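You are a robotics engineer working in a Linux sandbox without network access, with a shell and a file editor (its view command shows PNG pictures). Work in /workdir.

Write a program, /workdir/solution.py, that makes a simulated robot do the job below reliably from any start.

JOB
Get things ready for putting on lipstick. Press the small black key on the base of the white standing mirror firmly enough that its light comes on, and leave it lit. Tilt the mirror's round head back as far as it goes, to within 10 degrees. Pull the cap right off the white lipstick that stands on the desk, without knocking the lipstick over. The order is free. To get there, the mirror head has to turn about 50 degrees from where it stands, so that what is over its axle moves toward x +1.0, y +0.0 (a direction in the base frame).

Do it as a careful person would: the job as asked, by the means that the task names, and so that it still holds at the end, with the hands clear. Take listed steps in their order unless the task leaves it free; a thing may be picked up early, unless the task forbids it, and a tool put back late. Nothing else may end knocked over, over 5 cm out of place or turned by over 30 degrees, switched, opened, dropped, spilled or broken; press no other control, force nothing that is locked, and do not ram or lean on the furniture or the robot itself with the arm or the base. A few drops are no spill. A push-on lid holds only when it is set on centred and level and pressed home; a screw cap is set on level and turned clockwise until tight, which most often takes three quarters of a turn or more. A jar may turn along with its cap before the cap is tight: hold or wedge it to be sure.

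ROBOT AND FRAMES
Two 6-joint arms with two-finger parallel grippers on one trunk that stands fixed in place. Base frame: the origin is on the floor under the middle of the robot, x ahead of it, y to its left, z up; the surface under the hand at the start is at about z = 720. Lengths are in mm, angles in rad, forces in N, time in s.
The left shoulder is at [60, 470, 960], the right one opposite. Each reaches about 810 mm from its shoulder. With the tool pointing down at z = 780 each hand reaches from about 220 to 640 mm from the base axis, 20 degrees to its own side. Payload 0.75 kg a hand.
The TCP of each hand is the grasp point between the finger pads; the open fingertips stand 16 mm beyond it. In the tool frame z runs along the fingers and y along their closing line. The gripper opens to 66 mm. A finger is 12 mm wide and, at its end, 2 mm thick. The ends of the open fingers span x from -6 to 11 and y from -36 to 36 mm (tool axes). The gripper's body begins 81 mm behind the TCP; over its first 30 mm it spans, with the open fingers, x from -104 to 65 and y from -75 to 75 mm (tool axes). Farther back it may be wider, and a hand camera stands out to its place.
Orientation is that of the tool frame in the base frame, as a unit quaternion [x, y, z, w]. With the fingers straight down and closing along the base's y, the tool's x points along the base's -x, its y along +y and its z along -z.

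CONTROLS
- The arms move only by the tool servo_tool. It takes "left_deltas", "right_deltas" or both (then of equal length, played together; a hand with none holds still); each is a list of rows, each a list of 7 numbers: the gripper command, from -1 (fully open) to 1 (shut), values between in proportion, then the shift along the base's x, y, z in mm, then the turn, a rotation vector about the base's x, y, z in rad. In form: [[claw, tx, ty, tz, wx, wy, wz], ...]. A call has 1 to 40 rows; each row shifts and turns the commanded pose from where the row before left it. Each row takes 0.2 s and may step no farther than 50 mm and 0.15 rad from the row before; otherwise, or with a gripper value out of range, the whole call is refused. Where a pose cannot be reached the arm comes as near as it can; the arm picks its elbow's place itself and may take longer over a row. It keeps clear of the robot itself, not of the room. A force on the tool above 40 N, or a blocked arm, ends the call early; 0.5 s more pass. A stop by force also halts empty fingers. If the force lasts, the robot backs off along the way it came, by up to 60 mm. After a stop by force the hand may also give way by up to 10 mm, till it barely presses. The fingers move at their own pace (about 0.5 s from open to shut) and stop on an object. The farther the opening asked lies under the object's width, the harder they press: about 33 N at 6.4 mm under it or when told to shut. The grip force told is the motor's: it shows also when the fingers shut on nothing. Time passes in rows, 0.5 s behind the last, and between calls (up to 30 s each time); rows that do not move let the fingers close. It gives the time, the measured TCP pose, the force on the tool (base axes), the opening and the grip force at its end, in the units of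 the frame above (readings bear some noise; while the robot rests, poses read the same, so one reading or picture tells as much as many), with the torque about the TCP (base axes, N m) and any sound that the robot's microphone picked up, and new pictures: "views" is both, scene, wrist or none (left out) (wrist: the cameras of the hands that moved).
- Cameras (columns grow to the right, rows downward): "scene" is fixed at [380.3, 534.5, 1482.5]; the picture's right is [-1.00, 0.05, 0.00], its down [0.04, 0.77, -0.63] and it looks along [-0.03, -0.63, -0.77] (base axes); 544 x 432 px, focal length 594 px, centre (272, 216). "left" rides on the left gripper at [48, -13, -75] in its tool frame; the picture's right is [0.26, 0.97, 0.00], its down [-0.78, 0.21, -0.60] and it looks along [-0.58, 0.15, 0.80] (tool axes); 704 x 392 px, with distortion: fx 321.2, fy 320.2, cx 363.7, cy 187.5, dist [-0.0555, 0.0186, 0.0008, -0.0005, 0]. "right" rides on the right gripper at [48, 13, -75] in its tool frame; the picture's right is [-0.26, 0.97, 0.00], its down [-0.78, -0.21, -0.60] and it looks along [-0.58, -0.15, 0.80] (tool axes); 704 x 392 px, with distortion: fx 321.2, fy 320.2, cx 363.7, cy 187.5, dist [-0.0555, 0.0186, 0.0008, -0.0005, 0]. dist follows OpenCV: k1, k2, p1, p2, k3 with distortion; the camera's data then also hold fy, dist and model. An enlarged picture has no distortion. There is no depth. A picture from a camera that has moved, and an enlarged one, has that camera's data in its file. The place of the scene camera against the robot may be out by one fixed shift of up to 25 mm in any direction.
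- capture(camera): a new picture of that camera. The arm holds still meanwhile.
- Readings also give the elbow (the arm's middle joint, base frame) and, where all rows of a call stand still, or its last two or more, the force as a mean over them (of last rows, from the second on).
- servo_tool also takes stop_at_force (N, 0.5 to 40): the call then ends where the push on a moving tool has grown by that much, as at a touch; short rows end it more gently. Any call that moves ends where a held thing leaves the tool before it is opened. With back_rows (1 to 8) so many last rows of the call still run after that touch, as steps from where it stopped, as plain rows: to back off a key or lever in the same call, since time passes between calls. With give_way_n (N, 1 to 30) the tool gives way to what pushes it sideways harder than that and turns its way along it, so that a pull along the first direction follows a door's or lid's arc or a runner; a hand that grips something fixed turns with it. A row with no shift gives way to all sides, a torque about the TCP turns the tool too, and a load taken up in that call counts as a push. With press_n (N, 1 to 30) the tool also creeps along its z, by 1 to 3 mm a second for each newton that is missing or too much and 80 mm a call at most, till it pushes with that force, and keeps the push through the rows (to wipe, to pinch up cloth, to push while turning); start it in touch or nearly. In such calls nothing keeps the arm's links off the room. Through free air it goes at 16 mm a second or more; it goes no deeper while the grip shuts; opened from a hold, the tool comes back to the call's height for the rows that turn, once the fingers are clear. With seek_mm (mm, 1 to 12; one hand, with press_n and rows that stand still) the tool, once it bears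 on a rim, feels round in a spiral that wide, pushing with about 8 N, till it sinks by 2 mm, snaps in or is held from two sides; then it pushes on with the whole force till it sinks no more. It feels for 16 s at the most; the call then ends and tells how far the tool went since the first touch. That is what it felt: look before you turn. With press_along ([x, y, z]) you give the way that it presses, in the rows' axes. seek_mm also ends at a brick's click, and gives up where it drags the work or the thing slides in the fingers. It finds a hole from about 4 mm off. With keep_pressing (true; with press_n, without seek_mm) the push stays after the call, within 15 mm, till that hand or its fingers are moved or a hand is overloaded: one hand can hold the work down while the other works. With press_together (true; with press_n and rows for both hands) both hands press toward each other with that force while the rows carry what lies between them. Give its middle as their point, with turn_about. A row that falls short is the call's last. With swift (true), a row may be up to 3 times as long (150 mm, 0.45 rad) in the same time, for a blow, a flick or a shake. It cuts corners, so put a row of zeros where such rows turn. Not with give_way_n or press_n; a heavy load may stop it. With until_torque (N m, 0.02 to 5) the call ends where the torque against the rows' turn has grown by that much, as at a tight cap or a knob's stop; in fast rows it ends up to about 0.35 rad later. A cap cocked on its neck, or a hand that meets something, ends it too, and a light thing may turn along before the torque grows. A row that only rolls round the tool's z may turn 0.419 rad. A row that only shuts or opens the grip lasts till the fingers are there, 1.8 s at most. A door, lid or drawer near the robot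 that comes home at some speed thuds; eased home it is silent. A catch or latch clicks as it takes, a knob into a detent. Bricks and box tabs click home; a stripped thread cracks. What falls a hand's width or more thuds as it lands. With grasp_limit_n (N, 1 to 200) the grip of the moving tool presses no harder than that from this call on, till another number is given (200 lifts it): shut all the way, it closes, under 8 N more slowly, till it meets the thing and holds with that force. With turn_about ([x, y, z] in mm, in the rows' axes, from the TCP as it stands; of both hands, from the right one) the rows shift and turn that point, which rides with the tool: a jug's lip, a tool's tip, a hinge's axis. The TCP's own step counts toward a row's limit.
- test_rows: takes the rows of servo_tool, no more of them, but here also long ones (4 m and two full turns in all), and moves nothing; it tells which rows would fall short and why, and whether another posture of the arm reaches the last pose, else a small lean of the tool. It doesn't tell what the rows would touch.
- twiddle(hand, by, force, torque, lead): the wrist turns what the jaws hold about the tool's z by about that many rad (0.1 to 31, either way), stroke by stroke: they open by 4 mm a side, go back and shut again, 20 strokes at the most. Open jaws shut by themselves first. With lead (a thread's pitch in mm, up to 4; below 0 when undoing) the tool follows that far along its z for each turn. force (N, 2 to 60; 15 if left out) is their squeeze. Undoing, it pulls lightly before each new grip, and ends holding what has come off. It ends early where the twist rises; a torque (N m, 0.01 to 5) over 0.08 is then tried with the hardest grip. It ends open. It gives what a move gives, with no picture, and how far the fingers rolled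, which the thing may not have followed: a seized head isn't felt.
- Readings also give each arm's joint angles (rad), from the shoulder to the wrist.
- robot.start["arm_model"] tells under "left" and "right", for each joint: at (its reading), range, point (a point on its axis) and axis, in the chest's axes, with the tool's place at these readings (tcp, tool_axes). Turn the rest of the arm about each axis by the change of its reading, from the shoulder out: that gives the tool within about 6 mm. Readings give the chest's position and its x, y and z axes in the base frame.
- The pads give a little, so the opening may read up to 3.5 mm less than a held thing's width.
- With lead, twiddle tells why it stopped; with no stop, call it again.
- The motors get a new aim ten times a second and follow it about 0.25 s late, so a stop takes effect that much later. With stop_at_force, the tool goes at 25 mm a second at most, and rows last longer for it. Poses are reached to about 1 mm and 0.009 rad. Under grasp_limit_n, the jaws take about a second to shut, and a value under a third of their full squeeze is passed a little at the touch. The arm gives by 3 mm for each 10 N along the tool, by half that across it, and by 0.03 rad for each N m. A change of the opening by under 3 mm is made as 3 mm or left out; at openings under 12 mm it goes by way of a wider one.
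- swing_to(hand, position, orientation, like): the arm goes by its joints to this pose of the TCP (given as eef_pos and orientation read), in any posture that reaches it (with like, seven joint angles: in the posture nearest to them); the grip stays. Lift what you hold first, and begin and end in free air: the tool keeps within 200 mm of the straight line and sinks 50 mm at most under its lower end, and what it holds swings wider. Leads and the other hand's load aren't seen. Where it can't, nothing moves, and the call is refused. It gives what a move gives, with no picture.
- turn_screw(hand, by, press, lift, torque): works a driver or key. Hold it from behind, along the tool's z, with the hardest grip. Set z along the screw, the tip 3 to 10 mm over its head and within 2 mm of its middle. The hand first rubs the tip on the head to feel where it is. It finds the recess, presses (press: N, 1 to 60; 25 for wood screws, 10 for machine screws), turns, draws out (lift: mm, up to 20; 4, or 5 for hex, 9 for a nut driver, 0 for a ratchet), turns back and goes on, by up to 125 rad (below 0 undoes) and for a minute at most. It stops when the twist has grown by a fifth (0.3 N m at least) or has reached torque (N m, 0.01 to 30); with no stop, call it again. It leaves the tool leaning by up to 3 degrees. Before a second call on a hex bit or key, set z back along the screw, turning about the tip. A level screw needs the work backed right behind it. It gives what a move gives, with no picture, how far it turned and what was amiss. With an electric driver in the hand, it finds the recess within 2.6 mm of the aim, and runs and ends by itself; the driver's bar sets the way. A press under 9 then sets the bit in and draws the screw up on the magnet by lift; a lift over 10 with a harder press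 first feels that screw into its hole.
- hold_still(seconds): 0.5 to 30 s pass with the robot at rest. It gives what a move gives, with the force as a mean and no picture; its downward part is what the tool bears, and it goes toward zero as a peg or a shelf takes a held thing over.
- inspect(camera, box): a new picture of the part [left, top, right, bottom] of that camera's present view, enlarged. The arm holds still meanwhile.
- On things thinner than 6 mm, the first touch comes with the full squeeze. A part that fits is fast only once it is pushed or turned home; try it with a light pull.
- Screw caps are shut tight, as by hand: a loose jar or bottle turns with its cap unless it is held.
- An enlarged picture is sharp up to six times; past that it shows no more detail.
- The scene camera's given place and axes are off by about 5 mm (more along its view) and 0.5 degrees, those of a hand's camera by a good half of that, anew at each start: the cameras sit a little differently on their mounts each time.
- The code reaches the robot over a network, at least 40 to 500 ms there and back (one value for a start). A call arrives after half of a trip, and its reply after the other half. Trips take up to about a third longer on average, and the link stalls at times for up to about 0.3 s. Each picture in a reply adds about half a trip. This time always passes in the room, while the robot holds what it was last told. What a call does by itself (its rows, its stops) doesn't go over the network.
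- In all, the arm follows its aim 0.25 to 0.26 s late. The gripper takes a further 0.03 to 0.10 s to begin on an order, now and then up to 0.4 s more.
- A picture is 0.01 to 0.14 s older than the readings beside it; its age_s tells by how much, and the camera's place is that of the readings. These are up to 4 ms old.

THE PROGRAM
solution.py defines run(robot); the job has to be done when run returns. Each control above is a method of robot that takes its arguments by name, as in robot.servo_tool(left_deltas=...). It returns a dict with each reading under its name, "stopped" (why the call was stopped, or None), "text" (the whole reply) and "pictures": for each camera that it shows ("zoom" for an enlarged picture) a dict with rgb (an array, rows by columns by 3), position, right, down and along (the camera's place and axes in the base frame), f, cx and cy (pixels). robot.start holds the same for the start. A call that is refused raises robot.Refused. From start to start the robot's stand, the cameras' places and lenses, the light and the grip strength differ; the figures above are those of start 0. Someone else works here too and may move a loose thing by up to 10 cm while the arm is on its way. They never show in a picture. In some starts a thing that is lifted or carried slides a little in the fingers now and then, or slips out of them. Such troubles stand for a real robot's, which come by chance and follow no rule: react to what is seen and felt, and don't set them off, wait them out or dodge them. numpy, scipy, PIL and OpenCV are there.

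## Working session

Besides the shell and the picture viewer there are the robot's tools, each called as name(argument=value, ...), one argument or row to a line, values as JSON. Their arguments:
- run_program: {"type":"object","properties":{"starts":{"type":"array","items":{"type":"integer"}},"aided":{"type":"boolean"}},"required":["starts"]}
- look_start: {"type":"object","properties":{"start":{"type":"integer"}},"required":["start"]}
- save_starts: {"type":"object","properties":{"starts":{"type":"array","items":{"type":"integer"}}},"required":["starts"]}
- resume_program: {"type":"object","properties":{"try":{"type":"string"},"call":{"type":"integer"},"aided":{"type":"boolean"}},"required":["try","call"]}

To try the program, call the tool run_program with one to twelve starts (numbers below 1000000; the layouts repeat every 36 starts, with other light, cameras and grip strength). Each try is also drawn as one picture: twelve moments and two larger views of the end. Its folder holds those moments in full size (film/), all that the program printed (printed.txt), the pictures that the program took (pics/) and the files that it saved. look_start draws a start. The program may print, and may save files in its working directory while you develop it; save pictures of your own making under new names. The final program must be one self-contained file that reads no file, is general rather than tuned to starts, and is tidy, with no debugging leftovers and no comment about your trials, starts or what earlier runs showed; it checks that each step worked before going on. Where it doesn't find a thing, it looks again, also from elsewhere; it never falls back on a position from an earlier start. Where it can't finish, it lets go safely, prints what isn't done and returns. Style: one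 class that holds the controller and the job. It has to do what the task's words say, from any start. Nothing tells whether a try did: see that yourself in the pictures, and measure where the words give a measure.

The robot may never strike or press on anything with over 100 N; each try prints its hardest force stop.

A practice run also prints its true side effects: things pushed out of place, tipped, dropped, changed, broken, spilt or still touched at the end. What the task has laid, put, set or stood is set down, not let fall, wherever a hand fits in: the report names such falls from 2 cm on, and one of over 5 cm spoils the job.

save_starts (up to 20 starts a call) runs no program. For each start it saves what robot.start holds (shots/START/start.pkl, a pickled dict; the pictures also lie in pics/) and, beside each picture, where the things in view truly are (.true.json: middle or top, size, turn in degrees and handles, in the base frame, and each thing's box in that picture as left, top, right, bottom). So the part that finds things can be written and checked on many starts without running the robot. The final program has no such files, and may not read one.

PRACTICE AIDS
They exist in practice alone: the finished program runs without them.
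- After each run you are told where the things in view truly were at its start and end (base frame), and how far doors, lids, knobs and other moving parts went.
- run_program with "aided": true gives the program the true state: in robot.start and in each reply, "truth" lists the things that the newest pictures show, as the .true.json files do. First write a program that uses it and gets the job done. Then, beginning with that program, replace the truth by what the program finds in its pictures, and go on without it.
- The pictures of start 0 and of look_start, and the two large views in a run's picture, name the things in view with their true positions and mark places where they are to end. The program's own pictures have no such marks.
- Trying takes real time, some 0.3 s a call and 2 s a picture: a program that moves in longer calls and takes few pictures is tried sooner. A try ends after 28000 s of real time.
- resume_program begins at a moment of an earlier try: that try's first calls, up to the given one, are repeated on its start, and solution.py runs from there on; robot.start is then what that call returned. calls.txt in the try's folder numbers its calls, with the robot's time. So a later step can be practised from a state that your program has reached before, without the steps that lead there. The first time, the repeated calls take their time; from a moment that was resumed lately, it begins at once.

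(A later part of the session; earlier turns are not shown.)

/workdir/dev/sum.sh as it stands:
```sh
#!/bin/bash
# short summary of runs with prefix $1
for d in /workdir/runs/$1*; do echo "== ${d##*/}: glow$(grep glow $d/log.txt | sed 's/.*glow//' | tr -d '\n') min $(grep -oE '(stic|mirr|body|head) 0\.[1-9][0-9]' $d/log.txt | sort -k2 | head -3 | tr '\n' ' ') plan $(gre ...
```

run_program(
  starts=[114569,200001,211112,222223,233334,244445,255556,266667,277778,288889,299990,310101],
  aided=true,
)

```text
start 114569: the program ran to its end; ended at 255 s after 175 calls; force stops 0; side effects: none; picture: runs/021_start114569/film.png
truly, at the start (base frame, mm): mirror light key middle [388.0, 180.0, 738.0], slid to -0.0 (shut 0.0, open 2.0); mirror head middle [431.0, 180.0, 930.0], turned to 10.0 degrees (shut -10.0, open 60.0); white-cased pink lipstick middle [420.0, -60.0, 735.0], turned 0.0 degrees; lid middle [500.0, 430.0, 847.0], turned 80.0 degrees; white-cased pink lipstick cap middle [420.0, -60.0, 771.0], turned 0.0 degrees; lighted mirror middle [430.0, 180.0, 831.0], turned -90.0 degrees; micellar water bottle middle [500.0, 430.0, 786.0], turned 80.0 degrees; foundation brush middle [600.0, 411.0, 804.0], turned -9.0 degrees; blending brush middle [582.0, 459.0, 804.0], turned -130.0 degrees; lipstick stand middle [525.0, 20.0, 739.0], turned 0.0 degrees; foundation pump middle [625.0, 28.0, 826.0], slid to -0.0 (shut 0.0, open 5.0); powder brush middle [560.0, 320.0, 736.0], turned 4.0 degrees; eyeshadow brush middle [633.0, 450.0, 804.0], turned 110.0 degrees; tumbler middle [605.0, 440.0, 766.0], turned 0.0 degrees; white basket middle [550.0, -160.0, 748.0], turned 3.0 degrees; foundation bottle middle [625.0, 30.0, 767.0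], turned 0.0 degrees
truly, at the end (base frame, mm): mirror light key middle [387.0, 183.0, 738.0], slid to -0.0 (shut 0.0, open 2.0); mirror head middle [430.0, 181.0, 929.0], turned to 59.1 degrees (shut -10.0, open 60.0); white-cased pink lipstick middle [421.0, -59.0, 735.0], turned -2.0 degrees; lighted mirror middle [429.0, 181.0, 831.0], turned -92.0 degrees; white-cased pink lipstick sleeve middle [421.0, -59.0, 767.0], turned to -0.0 degrees (shut 0.0, open 540.0); white-cased pink lipstick bullet middle [421.0, -59.0, 764.0], slid to -0.0 (shut -1.0, open 23.0); white-cased pink lipstick cap middle [366.0, -22.0, 742.0], turned -1.0 degrees; micellar water bottle middle [500.0, 430.0, 786.0], turned 80.0 degrees; white basket middle [550.0, -160.0, 748.0], turned 3.0 degrees
truly, parts that move: mirror light key slides from 0 (shut) to 2 (open) mm: -0 at the start, -0 to 1 on the way, -0 at the end; mirror head turns from -10 (shut) to 60 (open) degrees: 10 at the start, 10 to 59.1 on the way, 59.1 at the end; foundation pump slides from 0 (shut) to 5 (open) mm: -0 at the start, -0 to -0 on the way, -0 at the end; white-cased pink lipstick sleeve turns from 0 (shut) to 540 (open) degrees: -0 at the start, -0 to -0 on the way, -0 at the end; white-cased pink lipstick bullet slides from -1 (shut) to 23 (open) mm: 0 at the start, 0 to 0 on the way, -0 at the end; face drawer slides from 0 (shut) to 320 (open) mm: 0 at the start, 0 to 0 on the way, 0 at the end; eye drawer slides from 0 (shut) to 320 (open) mm: 0 at the start, 0 to 0 on the way, 0 at the end
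Trouble: the mirror wasn't where it had been

start 200001: the program ran to its end; ended at 221 s after 159 calls; force stops 0; side effects: none; picture: runs/021_start200001/film.png
truly, at the start (base frame, mm): mirror light key middle [388.0, 130.0, 738.0], slid to -0.0 (shut 0.0, open 2.0); mirror head middle [431.0, 130.0, 930.0], turned to 10.0 degrees (shut -10.0, open 60.0); white-cased pink lipstick middle [420.0, -110.0, 735.0], turned 0.0 degrees; white-cased pink lipstick cap middle [420.0, -110.0, 771.0], turned 0.0 degrees; lid middle [500.0, 380.0, 847.0], turned 80.0 degrees; lighted mirror middle [430.0, 130.0, 831.0], turned -90.0 degrees; micellar water bottle middle [500.0, 380.0, 786.0], turned 80.0 degrees; foundation pump middle [625.0, -22.0, 826.0], slid to -0.0 (shut 0.0, open 5.0); lipstick stand middle [525.0, -30.0, 739.0], turned 0.0 degrees; foundation brush middle [600.0, 361.0, 804.0], turned -9.0 degrees; powder brush middle [560.0, 270.0, 736.0], turned 4.0 degrees; white basket middle [550.0, -210.0, 748.0], turned 3.0 degrees; foundation bottle middle [625.0, -20.0, 767.0], turned 0.0 degrees; eyeshadow brush middle [633.0, 400.0, 804.0], turned 110.0 degrees; tumbler middle [605.0, 390.0, 766.0], turned 0.0 degrees; dip dish middle [510.0, 490.0, 735.0], turned 0.0 degrees
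truly, at the end (base frame, mm): mirror light key middle [386.0, 132.0, 738.0], slid to -0.0 (shut 0.0, open 2.0); mirror head middle [428.0, 131.0, 929.0], turned to 60.0 degrees (shut -10.0, open 60.0); white-cased pink lipstick middle [422.0, -109.0, 735.0], turned 2.0 degrees; lid middle [500.0, 380.0, 847.0], turned 80.0 degrees; lighted mirror middle [428.0, 131.0, 831.0], turned -92.0 degrees; white-cased pink lipstick sleeve middle [422.0, -109.0, 767.0], turned to 0.5 degrees (shut 0.0, open 540.0); white-cased pink lipstick bullet middle [422.0, -110.0, 764.0], slid to 0.0 (shut -1.0, open 23.0); white-cased pink lipstick cap middle [372.0, -68.0, 742.0], turned 2.0 degrees; micellar water bottle middle [500.0, 380.0, 786.0], turned 80.0 degrees; foundation brush middle [600.0, 361.0, 804.0], turned -9.0 degrees; white basket middle [550.0, -210.0, 748.0], turned 3.0 degrees
truly, parts that move: mirror light key slides from 0 (shut) to 2 (open) mm: -0 at the start, -0 to 1 on the way, -0 at the end; mirror head turns from -10 (shut) to 60 (open) degrees: 10 at the start, 10 to 60 on the way, 60 at the end; foundation pump slides from 0 (shut) to 5 (open) mm: -0 at the start, -0 to -0 on the way, -0 at the end; white-cased pink lipstick sleeve turns from 0 (shut) to 540 (open) degrees: 0 at the start, 0 to 0.5 on the way, 0.5 at the end; white-cased pink lipstick bullet slides from -1 (shut) to 23 (open) mm: 0 at the start, 0 to 0 on the way, 0 at the end; face drawer slides from 0 (shut) to 320 (open) mm: 0 at the start, 0 to 0 on the way, 0 at the end; eye drawer slides from 0 (shut) to 320 (open) mm: 0 at the start, 0 to 0 on the way, 0 at the end

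start 211112: the program ran to its end; ended at 207 s after 151 calls; force stops 0; side effects: none; picture: runs/021_start211112/film.png
truly, at the start (base frame, mm): mirror light key middle [438.0, 180.0, 738.0], slid to -0.0 (shut 0.0, open 2.0); mirror head middle [481.0, 180.0, 930.0], turned to 10.0 degrees (shut -10.0, open 60.0); white-cased pink lipstick middle [470.0, -60.0, 735.0], turned 0.0 degrees; white-cased pink lipstick cap middle [470.0, -60.0, 771.0], turned 0.0 degrees; lighted mirror middle [480.0, 180.0, 831.0], turned -90.0 degrees; lipstick stand middle [575.0, 20.0, 739.0], turned 0.0 degrees; foundation pump middle [675.0, 28.0, 826.0], slid to -0.0 (shut 0.0, open 5.0); white basket middle [600.0, -160.0, 748.0], turned 3.0 degrees; foundation bottle middle [675.0, 30.0, 767.0], turned 0.0 degrees; lid middle [550.0, 430.0, 847.0], turned 80.0 degrees
truly, at the end (base frame, mm): mirror light key middle [435.0, 183.0, 738.0], slid to -0.0 (shut 0.0, open 2.0); mirror head middle [477.0, 183.0, 929.0], turned to 56.9 degrees (shut -10.0, open 60.0); white-cased pink lipstick middle [469.0, -56.0, 735.0], turned 2.0 degrees; lighted mirror middle [477.0, 183.0, 831.0], turned -90.0 degrees; white-cased pink lipstick sleeve middle [469.0, -56.0, 767.0], turned to -0.0 degrees (shut 0.0, open 540.0); white-cased pink lipstick bullet middle [469.0, -56.0, 764.0], slid to -0.0 (shut -1.0, open 23.0); white-cased pink lipstick cap middle [416.0, -24.0, 742.0], turned 4.0 degrees; micellar water bottle middle [550.0, 430.0, 786.0], turned 80.0 degrees
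truly, parts that move: mirror light key slides from 0 (shut) to 2 (open) mm: -0 at the start, -0 to 1.1 on the way, -0 at the end; mirror head turns from -10 (shut) to 60 (open) degrees: 10 at the start, 10 to 56.9 on the way, 56.9 at the end; foundation pump slides from 0 (shut) to 5 (open) mm: -0 at the start, -0 to -0 on the way, -0 at the end; white-cased pink lipstick sleeve turns from 0 (shut) to 540 (open) degrees: 0 at the start, 0 to 0.8 on the way, -0 at the end; white-cased pink lipstick bullet slides from -1 (shut) to 23 (open) mm: -0 at the start, -0 to -0 on the way, -0 at the end; face drawer slides from 0 (shut) to 320 (open) mm: 0 at the start, 0 to 0 on the way, 0 at the end

start 222223: the program ran to its end; ended at 184 s after 144 calls; force stops 0; side effects: none; picture: runs/021_start222223/film.png
truly, at the start (base frame, mm): mirror light key middle [388.0, 130.0, 738.0], slid to -0.0 (shut 0.0, open 2.0); mirror head middle [431.0, 130.0, 930.0], turned to 10.0 degrees (shut -10.0, open 60.0); white-cased pink lipstick middle [420.0, -110.0, 735.0], turned 0.0 degrees; white-cased pink lipstick cap middle [420.0, -110.0, 771.0], turned 0.0 degrees; lighted mirror middle [430.0, 130.0, 831.0], turned -90.0 degrees; lipstick stand middle [525.0, -30.0, 739.0], turned 0.0 degrees; foundation pump middle [625.0, -22.0, 826.0], slid to -0.0 (shut 0.0, open 5.0); lid middle [500.0, 380.0, 847.0], turned 80.0 degrees; white basket middle [550.0, -210.0, 748.0], turned 3.0 degrees; foundation bottle middle [625.0, -20.0, 767.0], turned 0.0 degrees; micellar water bottle middle [500.0, 380.0, 786.0], turned 80.0 degrees; foundation brush middle [600.0, 361.0, 804.0], turned -9.0 degrees; blending brush middle [582.0, 409.0, 804.0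], turned -130.0 degrees; powder brush middle [560.0, 270.0, 736.0], turned 4.0 degrees
truly, at the end (base frame, mm): mirror light key middle [387.0, 131.0, 738.0], slid to -0.0 (shut 0.0, open 2.0); mirror head middle [429.0, 131.0, 929.0], turned to 56.8 degrees (shut -10.0, open 60.0); white-cased pink lipstick middle [422.0, -110.0, 735.0], turned 1.0 degrees; lid middle [500.0, 380.0, 847.0], turned 80.0 degrees; lighted mirror middle [429.0, 131.0, 831.0], turned -90.0 degrees; white-cased pink lipstick sleeve middle [422.0, -110.0, 767.0], turned to 0.3 degrees (shut 0.0, open 540.0); white-cased pink lipstick bullet middle [422.0, -110.0, 764.0], slid to 0.0 (shut -1.0, open 23.0); white-cased pink lipstick cap middle [370.0, -73.0, 742.0], turned 0.0 degrees; micellar water bottle middle [500.0, 380.0, 786.0], turned 80.0 degrees; foundation brush middle [600.0, 361.0, 804.0], turned -9.0 degrees; white basket middle [550.0, -210.0, 748.0], turned 3.0 degrees
truly, parts that move: mirror light key slides from 0 (shut) to 2 (open) mm: -0 at the start, -0 to 1.1 on the way, -0 at the end; mirror head turns from -10 (shut) to 60 (open) degrees: 10 at the start, 10 to 56.8 on the way, 56.8 at the end; foundation pump slides from 0 (shut) to 5 (open) mm: -0 at the start, -0 to -0 on the way, -0 at the end; white-cased pink lipstick sleeve turns from 0 (shut) to 540 (open) degrees: -0 at the start, -0 to 0.3 on the way, 0.3 at the end; white-cased pink lipstick bullet slides from -1 (shut) to 23 (open) mm: 0 at the start, 0 to 0 on the way, 0 at the end; green eyeshadow palette lid turns from 0 (shut) to 125 (open) degrees: -0 at the start, -0 to -0 on the way, -0 at the end

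start 233334: the program ran to its end; ended at 215 s after 163 calls; force stops 0; side effects: none; picture: runs/021_start233334/film.png
truly, at the start (base frame, mm): mirror light key middle [388.0, 80.0, 738.0], slid to -0.0 (shut 0.0, open 2.0); mirror head middle [431.0, 80.0, 930.0], turned to 10.0 degrees (shut -10.0, open 60.0); white-cased pink lipstick middle [420.0, -160.0, 735.0], turned 0.0 degrees; white-cased pink lipstick cap middle [420.0, -160.0, 771.0], turned 0.0 degrees; lighted mirror middle [430.0, 80.0, 831.0], turned -90.0 degrees; lid middle [500.0, 330.0, 847.0], turned 80.0 degrees; lipstick stand middle [525.0, -80.0, 739.0], turned 0.0 degrees; foundation pump middle [625.0, -72.0, 826.0], slid to -0.0 (shut 0.0, open 5.0); micellar water bottle middle [500.0, 330.0, 786.0], turned 80.0 degrees
truly, at the end (base frame, mm): mirror light key middle [389.0, 79.0, 738.0], slid to -0.0 (shut 0.0, open 2.0); mirror head middle [432.0, 79.0, 929.0], turned to 58.3 degrees (shut -10.0, open 60.0); white-cased pink lipstick middle [421.0, -160.0, 735.0], turned 2.0 degrees; lid middle [500.0, 330.0, 847.0], turned 80.0 degrees; white-cased pink lipstick sleeve middle [421.0, -160.0, 767.0], turned to -0.0 degrees (shut 0.0, open 540.0); white-cased pink lipstick bullet middle [421.0, -160.0, 764.0], slid to -0.0 (shut -1.0, open 23.0); white-cased pink lipstick cap middle [377.0, -117.0, 742.0], turned 2.0 degrees; lighted mirror middle [431.0, 79.0, 831.0], turned -91.0 degrees; micellar water bottle middle [500.0, 330.0, 786.0], turned 80.0 degrees; foundation brush middle [600.0, 311.0, 804.0], turned -9.0 degrees; white basket middle [550.0, -260.0, 748.0], turned 3.0 degrees; lipstick stand middle [525.0, -80.0, 739.0], turned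 0.0 degrees; dip dish middle [510.0, 440.0, 735.0], turned 0.0 degrees; powder brush middle [560.0, 220.0, 736.0], turned 4.0 degrees; eyeshadow brush middle [633.0, 350.0, 804.0], turned 110.0 degrees
truly, parts that move: mirror light key slides from 0 (shut) to 2 (open) mm: -0 at the start, -0 to 1.1 on the way, -0 at the end; mirror head turns from -10 (shut) to 60 (open) degrees: 10 at the start, 10 to 58.3 on the way, 58.3 at the end; foundation pump slides from 0 (shut) to 5 (open) mm: -0 at the start, -0 to -0 on the way, -0 at the end; white-cased pink lipstick sleeve turns from 0 (shut) to 540 (open) degrees: 0.5 at the start, 0 to 0.5 on the way, -0 at the end; white-cased pink lipstick bullet slides from -1 (shut) to 23 (open) mm: 0 at the start, 0 to 0 on the way, -0 at the end; face drawer slides from 0 (shut) to 320 (open) mm: 0 at the start, 0 to 0 on the way, 0 at the end; eye drawer slides from 0 (shut) to 320 (open) mm: 0 at the start, 0 to 0 on the way, 0 at the end

start 244445: the program ran to its end; ended at 257 s after 158 calls; force stops 0; side effects: none; picture: runs/021_start244445/film.png
truly, at the start (base frame, mm): mirror light key middle [388.0, 180.0, 738.0], slid to -0.0 (shut 0.0, open 2.0); mirror head middle [431.0, 180.0, 930.0], turned to 10.0 degrees (shut -10.0, open 60.0); white-cased pink lipstick middle [420.0, -60.0, 735.0], turned 0.0 degrees; lighted mirror middle [430.0, 180.0, 831.0], turned -90.0 degrees; white-cased pink lipstick cap middle [420.0, -60.0, 771.0], turned 0.0 degrees; micellar water bottle middle [500.0, 430.0, 786.0], turned 80.0 degrees; foundation brush middle [600.0, 411.0, 804.0], turned -9.0 degrees; powder brush middle [560.0, 320.0, 736.0], turned 4.0 degrees; lipstick stand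 middle [525.0, 20.0, 739.0], turned 0.0 degrees; eyeshadow brush middle [633.0, 450.0, 804.0], turned 110.0 degrees; foundation pump middle [625.0, 28.0, 826.0], slid to -0.0 (shut 0.0, open 5.0); tumbler middle [605.0, 440.0, 766.0], turned 0.0 degrees; white basket middle [550.0, -160.0, 748.0], turned 3.0 degrees; dip dish middle [510.0, 540.0, 735.0], turned 0.0 degrees; foundation bottle middle [625.0, 30.0, 767.0], turned 0.0 degrees
truly, at the end (base frame, mm): mirror light key middle [386.0, 180.0, 738.0], slid to -0.0 (shut 0.0, open 2.0); mirror head middle [429.0, 181.0, 929.0], turned to 57.7 degrees (shut -10.0, open 60.0); white-cased pink lipstick middle [421.0, -59.0, 735.0], turned -1.0 degrees; lighted mirror middle [428.0, 181.0, 831.0], turned -90.0 degrees; lid middle [500.0, 430.0, 847.0], turned 80.0 degrees; white-cased pink lipstick sleeve middle [421.0, -59.0, 767.0], turned to -0.0 degrees (shut 0.0, open 540.0); white-cased pink lipstick bullet middle [421.0, -60.0, 764.0], slid to -0.0 (shut -1.0, open 23.0); white-cased pink lipstick cap middle [375.0, -16.0, 742.0], turned 2.0 degrees; micellar water bottle middle [500.0, 430.0, 786.0], turned 80.0 degrees; foundation brush middle [600.0, 411.0, 804.0], turned -9.0 degrees; white basket middle [550.0, -160.0, 748.0], turned 3.0 degrees
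truly, parts that move: mirror light key slides from 0 (shut) to 2 (open) mm: -0 at the start, -0 to 1.1 on the way, -0 at the end; mirror head turns from -10 (shut) to 60 (open) degrees: 10 at the start, 10 to 57.7 on the way, 57.7 at the end; foundation pump slides from 0 (shut) to 5 (open) mm: -0 at the start, -0 to -0 on the way, -0 at the end; white-cased pink lipstick sleeve turns from 0 (shut) to 540 (open) degrees: -0 at the start, -0 to -0 on the way, -0 at the end; white-cased pink lipstick bullet slides from -1 (shut) to 23 (open) mm: -0 at the start, -0 to -0 on the way, -0 at the end; face drawer slides from 0 (shut) to 320 (open) mm: 0 at the start, 0 to 0 on the way, 0 at the end; eye drawer slides from 0 (shut) to 320 (open) mm: 0 at the start, 0 to 0 on the way, 0 at the end

start 255556: the program ran to its end; ended at 226 s after 143 calls; force stops 0; side effects: none; picture: runs/021_start255556/film.png
truly, at the start (base frame, mm): mirror light key middle [388.0, 80.0, 738.0], slid to -0.0 (shut 0.0, open 2.0); mirror head middle [431.0, 80.0, 930.0], turned to 10.0 degrees (shut -10.0, open 60.0); white-cased pink lipstick middle [420.0, -160.0, 735.0], turned 0.0 degrees; white-cased pink lipstick cap middle [420.0, -160.0, 771.0], turned 0.0 degrees; lighted mirror middle [430.0, 80.0, 831.0], turned -90.0 degrees; lipstick stand middle [525.0, -80.0, 739.0], turned 0.0 degrees; foundation pump middle [625.0, -72.0, 826.0], slid to -0.0 (shut 0.0, open 5.0); lid middle [500.0, 330.0, 847.0], turned 80.0 degrees; white basket middle [550.0, -260.0, 748.0], turned 3.0 degrees; foundation bottle middle [625.0, -70.0, 767.0], turned 0.0 degrees; micellar water bottle middle [500.0, 330.0, 786.0], turned 80.0 degrees
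truly, at the end (base frame, mm): mirror light key middle [386.0, 82.0, 738.0], slid to -0.0 (shut 0.0, open 2.0); mirror head middle [429.0, 82.0, 929.0], turned to 59.8 degrees (shut -10.0, open 60.0); white-cased pink lipstick middle [422.0, -158.0, 735.0], turned 2.0 degrees; white-cased pink lipstick sleeve middle [422.0, -158.0, 767.0], turned to 1.1 degrees (shut 0.0, open 540.0); white-cased pink lipstick bullet middle [422.0, -159.0, 764.0], slid to 0.0 (shut -1.0, open 23.0); white-cased pink lipstick cap middle [380.0, -115.0, 742.0], turned 1.0 degrees; micellar water bottle middle [500.0, 330.0, 786.0], turned 80.0 degrees; lighted mirror middle [428.0, 82.0, 831.0], turned -91.0 degrees; white basket middle [550.0, -260.0, 748.0], turned 3.0 degrees; lipstick stand middle [525.0, -80.0, 739.0], turned 0.0 degrees; foundation pump middle [625.0, -72.0, 826.0], slid to -0.0 (shut 0.0, open 5.0); dip dish middle [510.0, 440.0, 735.0], turned 0.0 degrees; eyeshadow brush middle [633.0, 350.0, 804.0], turned 110.0 degrees
truly, parts that move: mirror light key slides from 0 (shut) to 2 (open) mm: -0 at the start, -0 to 0.5 on the way, -0 at the end; mirror head turns from -10 (shut) to 60 (open) degrees: 10 at the start, 10 to 59.8 on the way, 59.8 at the end; foundation pump slides from 0 (shut) to 5 (open) mm: -0 at the start, -0 to -0 on the way, -0 at the end; white-cased pink lipstick sleeve turns from 0 (shut) to 540 (open) degrees: 0 at the start, 0 to 1.1 on the way, 1.1 at the end; white-cased pink lipstick bullet slides from -1 (shut) to 23 (open) mm: 0 at the start, 0 to 0 on the way, 0 at the end

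start 266667: the program ran to its end; ended at 196 s after 148 calls; force stops 0; side effects: none; picture: runs/021_start266667/film.png
truly, at the start (base frame, mm): mirror light key middle [388.0, 130.0, 738.0], slid to -0.0 (shut 0.0, open 2.0); mirror head middle [431.0, 130.0, 930.0], turned to 10.0 degrees (shut -10.0, open 60.0); white-cased pink lipstick middle [420.0, -110.0, 735.0], turned 0.0 degrees; white-cased pink lipstick cap middle [420.0, -110.0, 771.0], turned 0.0 degrees; lighted mirror middle [430.0, 130.0, 831.0], turned -90.0 degrees; lid middle [500.0, 380.0, 847.0], turned 80.0 degrees; micellar water bottle middle [500.0, 380.0, 786.0], turned 80.0 degrees; lipstick stand middle [525.0, -30.0, 739.0], turned 0.0 degrees; foundation pump middle [625.0, -22.0, 826.0], slid to -0.0 (shut 0.0, open 5.0); foundation brush middle [600.0, 361.0, 804.0], turned -9.0 degrees
truly, at the end (base frame, mm): mirror light key middle [387.0, 131.0, 738.0], slid to -0.0 (shut 0.0, open 2.0); mirror head middle [429.0, 132.0, 929.0], turned to 58.1 degrees (shut -10.0, open 60.0); white-cased pink lipstick middle [419.0, -106.0, 735.0], turned 3.0 degrees; lid middle [500.0, 380.0, 847.0], turned 80.0 degrees; lighted mirror middle [429.0, 132.0, 831.0], turned -89.0 degrees; white-cased pink lipstick sleeve middle [419.0, -106.0, 767.0], turned to 1.1 degrees (shut 0.0, open 540.0); white-cased pink lipstick bullet middle [419.0, -106.0, 764.0], slid to 0.0 (shut -1.0, open 23.0); white-cased pink lipstick cap middle [369.0, -68.0, 742.0], turned 3.0 degrees; micellar water bottle middle [500.0, 380.0, 786.0], turned 80.0 degrees; foundation brush middle [600.0, 361.0, 804.0], turned -9.0 degrees; blending brush middle [582.0, 409.0, 804.0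], turned -130.0 degrees; white basket middle [550.0, -210.0, 748.0], turned 3.0 degrees
truly, parts that move: mirror light key slides from 0 (shut) to 2 (open) mm: -0 at the start, -0 to 1.1 on the way, -0 at the end; mirror head turns from -10 (shut) to 60 (open) degrees: 10 at the start, 10 to 58.1 on the way, 58.1 at the end; foundation pump slides from 0 (shut) to 5 (open) mm: -0 at the start, -0 to -0 on the way, -0 at the end; white-cased pink lipstick sleeve turns from 0 (shut) to 540 (open) degrees: -0 at the start, -0 to 1.1 on the way, 1.1 at the end; white-cased pink lipstick bullet slides from -1 (shut) to 23 (open) mm: 0 at the start, 0 to 0 on the way, 0 at the end; blush compact lid turns from 0 (shut) to 125 (open) degrees: -0 at the start, -0 to -0 on the way, -0 at the end; green eyeshadow palette lid turns from 0 (shut) to 125 (open) degrees: -0 at the start, -0 to -0 on the way, -0 at the end

start 277778: the program ran to its end; ended at 198 s after 157 calls; force stops 0; side effects: none; picture: runs/021_start277778/film.png
truly, at the start (base frame, mm): mirror light key middle [388.0, 80.0, 738.0], slid to -0.0 (shut 0.0, open 2.0); mirror head middle [431.0, 80.0, 930.0], turned to 10.0 degrees (shut -10.0, open 60.0); white-cased pink lipstick middle [420.0, -160.0, 735.0], turned 0.0 degrees; lighted mirror middle [430.0, 80.0, 831.0], turned -90.0 degrees; lid middle [500.0, 330.0, 847.0], turned 80.0 degrees; white-cased pink lipstick cap middle [420.0, -160.0, 771.0], turned 0.0 degrees; micellar water bottle middle [500.0, 330.0, 786.0], turned 80.0 degrees; foundation brush middle [600.0, 311.0, 804.0], turned -9.0 degrees; blending brush middle [582.0, 359.0, 804.0], turned -130.0 degrees; powder brush middle [560.0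, 220.0, 736.0], turned 4.0 degrees; lipstick stand middle [525.0, -80.0, 739.0], turned 0.0 degrees; foundation pump middle [625.0, -72.0, 826.0], slid to -0.0 (shut 0.0, open 5.0); eyeshadow brush middle [633.0, 350.0, 804.0], turned 110.0 degrees; tumbler middle [605.0, 340.0, 766.0], turned 0.0 degrees
truly, at the end (base frame, mm): mirror light key middle [383.0, 101.0, 738.0], slid to -0.0 (shut 0.0, open 2.0); mirror head middle [424.0, 90.0, 929.0], turned to 58.4 degrees (shut -10.0, open 60.0); white-cased pink lipstick middle [420.0, -159.0, 735.0], turned 1.0 degrees; white-cased pink lipstick sleeve middle [420.0, -159.0, 767.0], turned to -0.0 degrees (shut 0.0, open 540.0); white-cased pink lipstick bullet middle [420.0, -159.0, 764.0], slid to -0.0 (shut -1.0, open 23.0); white-cased pink lipstick cap middle [375.0, -116.0, 742.0], turned 3.0 degrees; lighted mirror middle [423.0, 91.0, 831.0], turned -104.0 degrees; micellar water bottle middle [500.0, 330.0, 786.0], turned 80.0 degrees; foundation brush middle [600.0, 311.0, 804.0], turned -9.0 degrees; white basket middle [550.0, -260.0, 748.0], turned 3.0 degrees; lipstick stand middle [525.0, -80.0, 739.0], turned 0.0 degrees
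truly, parts that move: mirror light key slides from 0 (shut) to 2 (open) mm: -0 at the start, -0 to 1.1 on the way, -0 at the end; mirror head turns from -10 (shut) to 60 (open) degrees: 10 at the start, 10 to 58.4 on the way, 58.4 at the end; foundation pump slides from 0 (shut) to 5 (open) mm: -0 at the start, -0 to -0 on the way, -0 at the end; white-cased pink lipstick sleeve turns from 0 (shut) to 540 (open) degrees: 0 at the start, 0 to 0 on the way, -0 at the end; white-cased pink lipstick bullet slides from -1 (shut) to 23 (open) mm: -0 at the start, -0 to -0 on the way, -0 at the end; face drawer slides from 0 (shut) to 320 (open) mm: 0 at the start, 0 to 0 on the way, 0 at the end

start 288889: the program ran to its end; ended at 213 s after 150 calls; force stops 0; side effects: none; picture: runs/021_start288889/film.png
truly, at the start (base frame, mm): mirror light key middle [388.0, 130.0, 738.0], slid to -0.0 (shut 0.0, open 2.0); mirror head middle [431.0, 130.0, 930.0], turned to 10.0 degrees (shut -10.0, open 60.0); white-cased pink lipstick middle [420.0, -110.0, 735.0], turned 0.0 degrees; white-cased pink lipstick cap middle [420.0, -110.0, 771.0], turned 0.0 degrees; lighted mirror middle [430.0, 130.0, 831.0], turned -90.0 degrees; lid middle [500.0, 380.0, 847.0], turned 80.0 degrees; lipstick stand middle [525.0, -30.0, 739.0], turned 0.0 degrees; micellar water bottle middle [500.0, 380.0, 786.0], turned 80.0 degrees; foundation pump middle [625.0, -22.0, 826.0], slid to -0.0 (shut 0.0, open 5.0); foundation brush middle [600.0, 361.0, 804.0], turned -9.0 degrees
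truly, at the end (base frame, mm): mirror light key middle [384.0, 132.0, 738.0], slid to -0.0 (shut 0.0, open 2.0); mirror head middle [427.0, 132.0, 929.0], turned to 56.6 degrees (shut -10.0, open 60.0); white-cased pink lipstick middle [422.0, -110.0, 735.0], turned 2.0 degrees; lid middle [500.0, 380.0, 847.0], turned 80.0 degrees; lighted mirror middle [426.0, 132.0, 831.0], turned -91.0 degrees; white-cased pink lipstick sleeve middle [422.0, -110.0, 767.0], turned to 0.0 degrees (shut 0.0, open 540.0); white-cased pink lipstick bullet middle [422.0, -110.0, 764.0], slid to 0.0 (shut -1.0, open 23.0); white-cased pink lipstick cap middle [370.0, -71.0, 742.0], turned 2.0 degrees; micellar water bottle middle [500.0, 380.0, 786.0], turned 80.0 degrees; foundation brush middle [600.0, 361.0, 804.0], turned -9.0 degrees; white basket middle [550.0, -210.0, 748.0], turned 3.0 degrees
truly, parts that move: mirror light key slides from 0 (shut) to 2 (open) mm: -0 at the start, -0 to 1.1 on the way, -0 at the end; mirror head turns from -10 (shut) to 60 (open) degrees: 10 at the start, 10 to 56.6 on the way, 56.6 at the end; foundation pump slides from 0 (shut) to 5 (open) mm: -0 at the start, -0 to -0 on the way, -0 at the end; white-cased pink lipstick sleeve turns from 0 (shut) to 540 (open) degrees: -0 at the start, -0 to 0.1 on the way, 0 at the end; white-cased pink lipstick bullet slides from -1 (shut) to 23 (open) mm: 0 at the start, 0 to 0 on the way, 0 at the end; face drawer slides from 0 (shut) to 320 (open) mm: 0 at the start, 0 to 0 on the way, 0 at the end

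start 299990: the program ran to its end; ended at 199 s after 150 calls; force stops 0; side effects: none; picture: runs/021_start299990/film.png
truly, at the start (base frame, mm): mirror light key middle [388.0, 80.0, 738.0], slid to -0.0 (shut 0.0, open 2.0); mirror head middle [431.0, 80.0, 930.0], turned to 10.0 degrees (shut -10.0, open 60.0); white-cased pink lipstick middle [420.0, -160.0, 735.0], turned 0.0 degrees; lighted mirror middle [430.0, 80.0, 831.0], turned -90.0 degrees; lid middle [500.0, 330.0, 847.0], turned 80.0 degrees; white-cased pink lipstick cap middle [420.0, -160.0, 771.0], turned 0.0 degrees; micellar water bottle middle [500.0, 330.0, 786.0], turned 80.0 degrees; foundation brush middle [600.0, 311.0, 804.0], turned -9.0 degrees; blending brush middle [582.0, 359.0, 804.0], turned -130.0 degrees; lipstick stand middle [525.0, -80.0, 739.0], turned 0.0 degrees; powder brush middle [560.0, 220.0, 736.0], turned 4.0 degrees; foundation pump middle [625.0, -72.0, 826.0], slid to -0.0 (shut 0.0, open 5.0); eyeshadow brush middle [633.0, 350.0, 804.0], turned 110.0 degrees; tumbler middle [605.0, 340.0, 766.0], turned 0.0 degrees
truly, at the end (base frame, mm): mirror light key middle [387.0, 81.0, 738.0], slid to -0.0 (shut 0.0, open 2.0); mirror head middle [430.0, 80.0, 929.0], turned to 58.2 degrees (shut -10.0, open 60.0); white-cased pink lipstick middle [419.0, -158.0, 735.0], turned 1.0 degrees; lid middle [500.0, 330.0, 847.0], turned 80.0 degrees; white-cased pink lipstick sleeve middle [419.0, -158.0, 767.0], turned to 0.1 degrees (shut 0.0, open 540.0); white-cased pink lipstick bullet middle [419.0, -158.0, 764.0], slid to 0.0 (shut -1.0, open 23.0); white-cased pink lipstick cap middle [374.0, -115.0, 742.0], turned 4.0 degrees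; lighted mirror middle [429.0, 80.0, 831.0], turned -90.0 degrees; micellar water bottle middle [500.0, 330.0, 786.0], turned 80.0 degrees; foundation brush middle [600.0, 311.0, 804.0], turned -9.0 degrees; blending brush middle [582.0, 359.0, 804.0], turned -130.0 degrees; white basket middle [550.0, -260.0, 748.0], turned 3.0 degrees; lipstick stand middle [525.0, -80.0, 739.0], turned 0.0 degrees
truly, parts that move: mirror light key slides from 0 (shut) to 2 (open) mm: -0 at the start, -0 to 1 on the way, -0 at the end; mirror head turns from -10 (shut) to 60 (open) degrees: 10 at the start, 10 to 58.2 on the way, 58.2 at the end; foundation pump slides from 0 (shut) to 5 (open) mm: -0 at the start, -0 to -0 on the way, -0 at the end; white-cased pink lipstick sleeve turns from 0 (shut) to 540 (open) degrees: -0 at the start, -0 to 0.1 on the way, 0.1 at the end; white-cased pink lipstick bullet slides from -1 (shut) to 23 (open) mm: 0 at the start, 0 to 0 on the way, 0 at the end

start 310101: the program ran to its end; ended at 199 s after 155 calls; force stops 1, the hardest at 40 N; side effects: none; picture: runs/021_start310101/film.png
truly, at the start (base frame, mm): mirror light key middle [388.0, 130.0, 738.0], slid to -0.0 (shut 0.0, open 2.0); mirror head middle [431.0, 130.0, 930.0], turned to 10.0 degrees (shut -10.0, open 60.0); white-cased pink lipstick middle [420.0, -110.0, 735.0], turned 0.0 degrees; lighted mirror middle [430.0, 130.0, 831.0], turned -90.0 degrees; white-cased pink lipstick cap middle [420.0, -110.0, 771.0], turned 0.0 degrees; micellar water bottle middle [500.0, 380.0, 786.0], turned 80.0 degrees; foundation brush middle [600.0, 361.0, 804.0], turned -9.0 degrees; powder brush middle [560.0, 270.0, 736.0], turned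 4.0 degrees; foundation pump middle [625.0, -22.0, 826.0], slid to -0.0 (shut 0.0, open 5.0); eyeshadow brush middle [633.0, 400.0, 804.0], turned 110.0 degrees; lipstick stand middle [525.0, -30.0, 739.0], turned 0.0 degrees; tumbler middle [605.0, 390.0, 766.0], turned 0.0 degrees; foundation bottle middle [625.0, -20.0, 767.0], turned 0.0 degrees; dip dish middle [510.0, 490.0, 735.0], turned 0.0 degrees
truly, at the end (base frame, mm): mirror light key middle [386.0, 131.0, 738.0], slid to -0.0 (shut 0.0, open 2.0); mirror head middle [428.0, 130.0, 929.0], turned to 58.7 degrees (shut -10.0, open 60.0); white-cased pink lipstick middle [422.0, -107.0, 735.0], turned 2.0 degrees; lighted mirror middle [428.0, 130.0, 831.0], turned -91.0 degrees; white-cased pink lipstick sleeve middle [422.0, -107.0, 767.0], turned to -0.0 degrees (shut 0.0, open 540.0); white-cased pink lipstick bullet middle [422.0, -107.0, 764.0], slid to -0.0 (shut -1.0, open 23.0); white-cased pink lipstick cap middle [370.0, -69.0, 742.0], turned 7.0 degrees; micellar water bottle middle [500.0, 380.0, 786.0], turned 80.0 degrees; white basket middle [550.0, -210.0, 748.0], turned 3.0 degrees; foundation brush middle [600.0, 361.0, 804.0], turned -9.0 degrees
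truly, parts that move: mirror light key slides from 0 (shut) to 2 (open) mm: -0 at the start, -0 to 1.1 on the way, -0 at the end; mirror head turns from -10 (shut) to 60 (open) degrees: 10 at the start, 10 to 58.7 on the way, 58.7 at the end; foundation pump slides from 0 (shut) to 5 (open) mm: -0 at the start, -0 to -0 on the way, -0 at the end; white-cased pink lipstick sleeve turns from 0 (shut) to 540 (open) degrees: 0 at the start, 0 to 0.5 on the way, -0 at the end; white-cased pink lipstick bullet slides from -1 (shut) to 23 (open) mm: -0 at the start, -0 to -0 on the way, -0 at the end; face drawer slides from 0 (shut) to 320 (open) mm: 0 at the start, 0 to 0 on the way, 0 at the end
Trouble: the left hand stopped in row 1 (left hand): the force on the tool passed its limit at 40 N (the readings are from after the stop); the commanded pose is now the measured one
```

```bash
cd /workdir && dev/sum.sh 021; echo; awk '/plan_tilt/{f=1} f' runs/021_start277778/log.txt | cut -c1-150; echo; grep -B6 -A8 'REPLY stop' runs/021_start310101/log.txt | cut -c1-170; echo; grep -B5 -A3 -m1 CLEAR runs/021_start114569/log.txt | cut -c1-150
```

```text
== 021_start114569: glow 124 191 130 196 232 168 min head 0.45 mirr 0.46 mirr 0.79  plan  34.3 [75 35] [-35  42] slid -1.6 0.0  tilt 2 views 36
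Trouble: the mirror wasn't where it had been
== 021_start200001: glow 123 189 230 177 min head 0.41 mirr 0.75 stic 0.81  plan  30.6 [75 35] [-40  36] slid -1.2 0.7  tilt 1 views 30
== 021_start211112: glow 155 241 255 234 min mirr 0.80 mirr 0.80 stic 0.81  plan  25.4 [70 35] [-35  30] slid -1.1 0.6  tilt 3 views 31
158.8 MOVED white-cased pink lipstick [470. -60. 735.] -> [469. -56. 735.] 2.0 0
202.0 MOVED lighted mirror [480. 180. 831.] -> [477. 183. 831.] -90.0 0
== 021_start222223: glow 118 185 250 198 min head 0.39 mirr 0.73 mirr 0.76  plan  33.6 [75 35] [-40  42] slid -1.0 1.2  tilt 1 views 30
== 021_start233334: glow 118 185 254 190 min head 0.44 mirr 0.83 stic 0.84  plan  37.0 [75 35] [-45  42] slid -1.2 0.9  tilt 2 views 31
== 021_start244445: glow 140 212 244 197 min stic 0.73 mirr 0.76 stic 0.78  plan  29.6 [65 35] [-40  30] slid -1.4 1.8  tilt 1 views 30
== 021_start255556: glow 149 231 255 228 min head 0.61 stic 0.81 stic 0.82  plan  38.4 [70 35] [-50  42] slid -1.0 1.1  tilt 2 views 30
== 021_start266667: glow 140 219 244 196 min head 0.33 head 0.79 mirr 0.80  plan  32.4 [75 35] [-40  42] slid -1.8 1.1  tilt 2 views 30
149.8 MOVED white-cased pink lipstick [ 420. -110.  735.] -> [ 419. -106.  735.] 3.0 0
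== 021_start277778: glow 144 215 255 235 min mirr 0.77 mirr 0.78 stic 0.81  plan  36.2 [70 35] [-45  30] slid -0.5 4.1  tilt 2 views 30
192.2 MOVED lighted mirror [430.  80. 831.] -> [423.  91. 831.] -104.0 0
== 021_start288889: glow 149 227 255 217 min stic 0.81 stic 0.85 mirr 0.87  plan  31.9 [75 35] [-40  42] slid -0.8 1.1  tilt 2 views 30
207.6 MOVED lighted mirror [430. 130. 831.] -> [426. 132. 831.] -91.0 0
== 021_start299990: glow 140 219 243 185 min head 0.61 stic 0.83 stic 0.83  plan  36.0 [70 35] [-45  30] slid -2.4 1.1  tilt 2 views 30
== 021_start310101: glow 127 195 239 178 min mirr 0.38 head 0.69 body 0.75  plan  34.6 [75 35] [-40  42] slid -0.5 16.5  tilt 10 views 30
127.6 REPLY stopped in row 1 (left hand): the force on the tool passed its limit at 40 N (the readings are from after the stop); the commanded pose is
Trouble: the left hand stopped in row 1 (left hand): the force on the tool passed its limit at 40 N (the readings are from after the stop); the commanded pose is now the measured one

150.4 plan_tilt ('left', (1, 56, 35))
154.9 v27 l head 0.92 | M [435.5  79.3  -0.3   9.9] L [ 424.4 -159.7    0.4] d 718.0
158.4 settle l 7.1 -> 2.3 in 2 tip [443.  162.2 974.8] push 0.0 F [10.3, -5.5, -4.5] [0.01, -0.21, 0.36]
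158.4 v28 l head 1.00 | M [435.3  79.5  -0.2   9.9] L [ 424.4 -159.4    0.4] d 718.3
163.2 settle l 1.9 -> 1.0 in 4 tip [442.3 144.  962.4] push 0.0 F [-7.2, 5.0, -2.0] [-0.16, 0.25, -0.25]
166.0 grip l 17.8 21.5 [442.8 143.3 962.2]
168.2 settle l 3.6 -> 2.9 in 1 tip [446.8 143.8 963.7] push 0.0 F [-13.2, 5.7, 3.1] [0.23, -0.99, 0.29]
172.7 settle l 4.8 -> 3.9 in 4 tip [449.2 140.8 961.2] push 0.0 F [2.7, 4.6, 20.0] [-0.25, 0.05, -0.31]
175.6 settle l 4.5 -> 3.0 in 2 tip [454.5 142.2 959.1] push 0.0 F [13.7, -5.9, 14.9] [-0.49, 0.13, -0.31]
177.9 settle l 3.2 -> 1.5 in 1 tip [460.5 143.2 953.9] push 0.0 F [11.0, -3.4, 22.9] [-0.06, 0.04, -0.41]
179.4 settle l 1.2 -> 1.2 in 0 tip [463.5 144.  949.8] push 0.0 F [-6.4, 0.4, 17.1] [-0.06, -0.28, 0.18]
181.5 settle l 2.5 -> 2.1 in 1 tip [465.5 144.6 943.8] push 0.0 F [17.9, -5.8, 12.9] [-0.33, 0.19, -0.3]
192.2 MOVED mirror light key [388.  80. 738.] -> [383. 101. 738.] None None
192.2 MOVED mirror head [431.  80. 930.] -> [424.  90. 929.] None None
192.2 MOVED lighted mirror [430.  80. 831.] -> [423.  91. 831.] -104.0 0
192.2 v29 l mirr 0.90 | M [428.2  89.4 -13.6  58.3] L [ 424.4 -159.4    0.4] d 718.4
195.3 v30 l mirr 0.90 head 1.00 | M [428.2  90.3 -13.8  58.9] L [ 424.5 -159.6    0.4] d 718.4
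195.3 CLEAR

121.8 CAP rise -8.1 side [-51.1  40.2] cap -24.0 slid 15.9 tilt 2 body (735.0, 1) open 17.0 32.2
122.7 CAP rise -13.7 side [-50.   41.9] cap -29.0 slid 15.3 tilt 2 body (735.0, 1) open 17.0 32.4
122.7 settle l 8.8 -> 3.1 in 1 tip [369.2 -67.8 761.7] push 0.0 F [-2.9, 5.4, 8.1] [-0.09, 0.32, -0.18]
124.6 CAP rise -13.2 side [-45.8  38. ] cap -28.0 slid 14.8 tilt 6 body (735.0, 1) open 17.0 32.2
125.5 CAP rise -12.4 side [-45.4  35.3] cap -28.0 slid 15.6 tilt 9 body (735.0, 1) open 17.0 32.0
126.5 CAP rise -13.3 side [-43.9  36.4] cap -28.0 slid 14.7 tilt 9 body (735.0, 1) open 17.0 31.9
127.6 REPLY stopped in row 1 (left hand): the force on the tool passed its limit at 40 N (the readings are from after the stop); the commanded pose is now the measured on
127.6 CLEAR
128.4 CAP rise -13.3 side [-43.4  36.5] cap -28.0 slid 14.7 tilt 10 body (735.0, 0) open 17.0 32.5
154.6 MOVED white-cased pink lipstick cap [ 420. -110.  771.] -> [370. -69. 742.] 7.0 0
154.6 v24 r body 0.75 | M [428.3 128.9  -0.7   9.9] L [ 420.8 -106.9    0.9] d 717.9
154.6 uncapped True
160.4 v25 l mirr 0.91 | M [428.3 128.8  -0.7   9.9] L [ 420.5 -107.5    0.9] d 718.1
162.5 v26 l mirr 0.98 head 0.83 | M [428.3 128.8  -0.7   9.9] L [ 420.5 -107.4    0.8] d 718.0
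162.5 plan_tilt ('left', (1, 56, 35))

 21.4 glow 124
 21.4 glow 191
 23.4 v05 l mirr 0.94 | M [425.8 197.8   1.    8.6] L [0. 0. 0.] d 716.0
 25.4 v06 l mirr 0.87 | M [425.7 197.6   1.1   8.7] L [0. 0. 0.] d 717.6
 27.7 v07 l mirr 0.46 | M [425.7 197.6   1.1   8.7] L [0. 0. 0.] d 717.6
 27.7 CLEAR
 40.1 v08 l mirr 0.81 | M [425.8 197.6   1.3   8.9] L [0. 0. 0.] d 717.5
 44.5 v09 l mirr 0.88 | M [427.1 195.7   1.1   9.1] L [0. 0. 0.] d 716.7
 47.0 v10 l mirr 0.95 | M [428.  195.    1.1   9.1] L [0. 0. 0.] d 716.6
```

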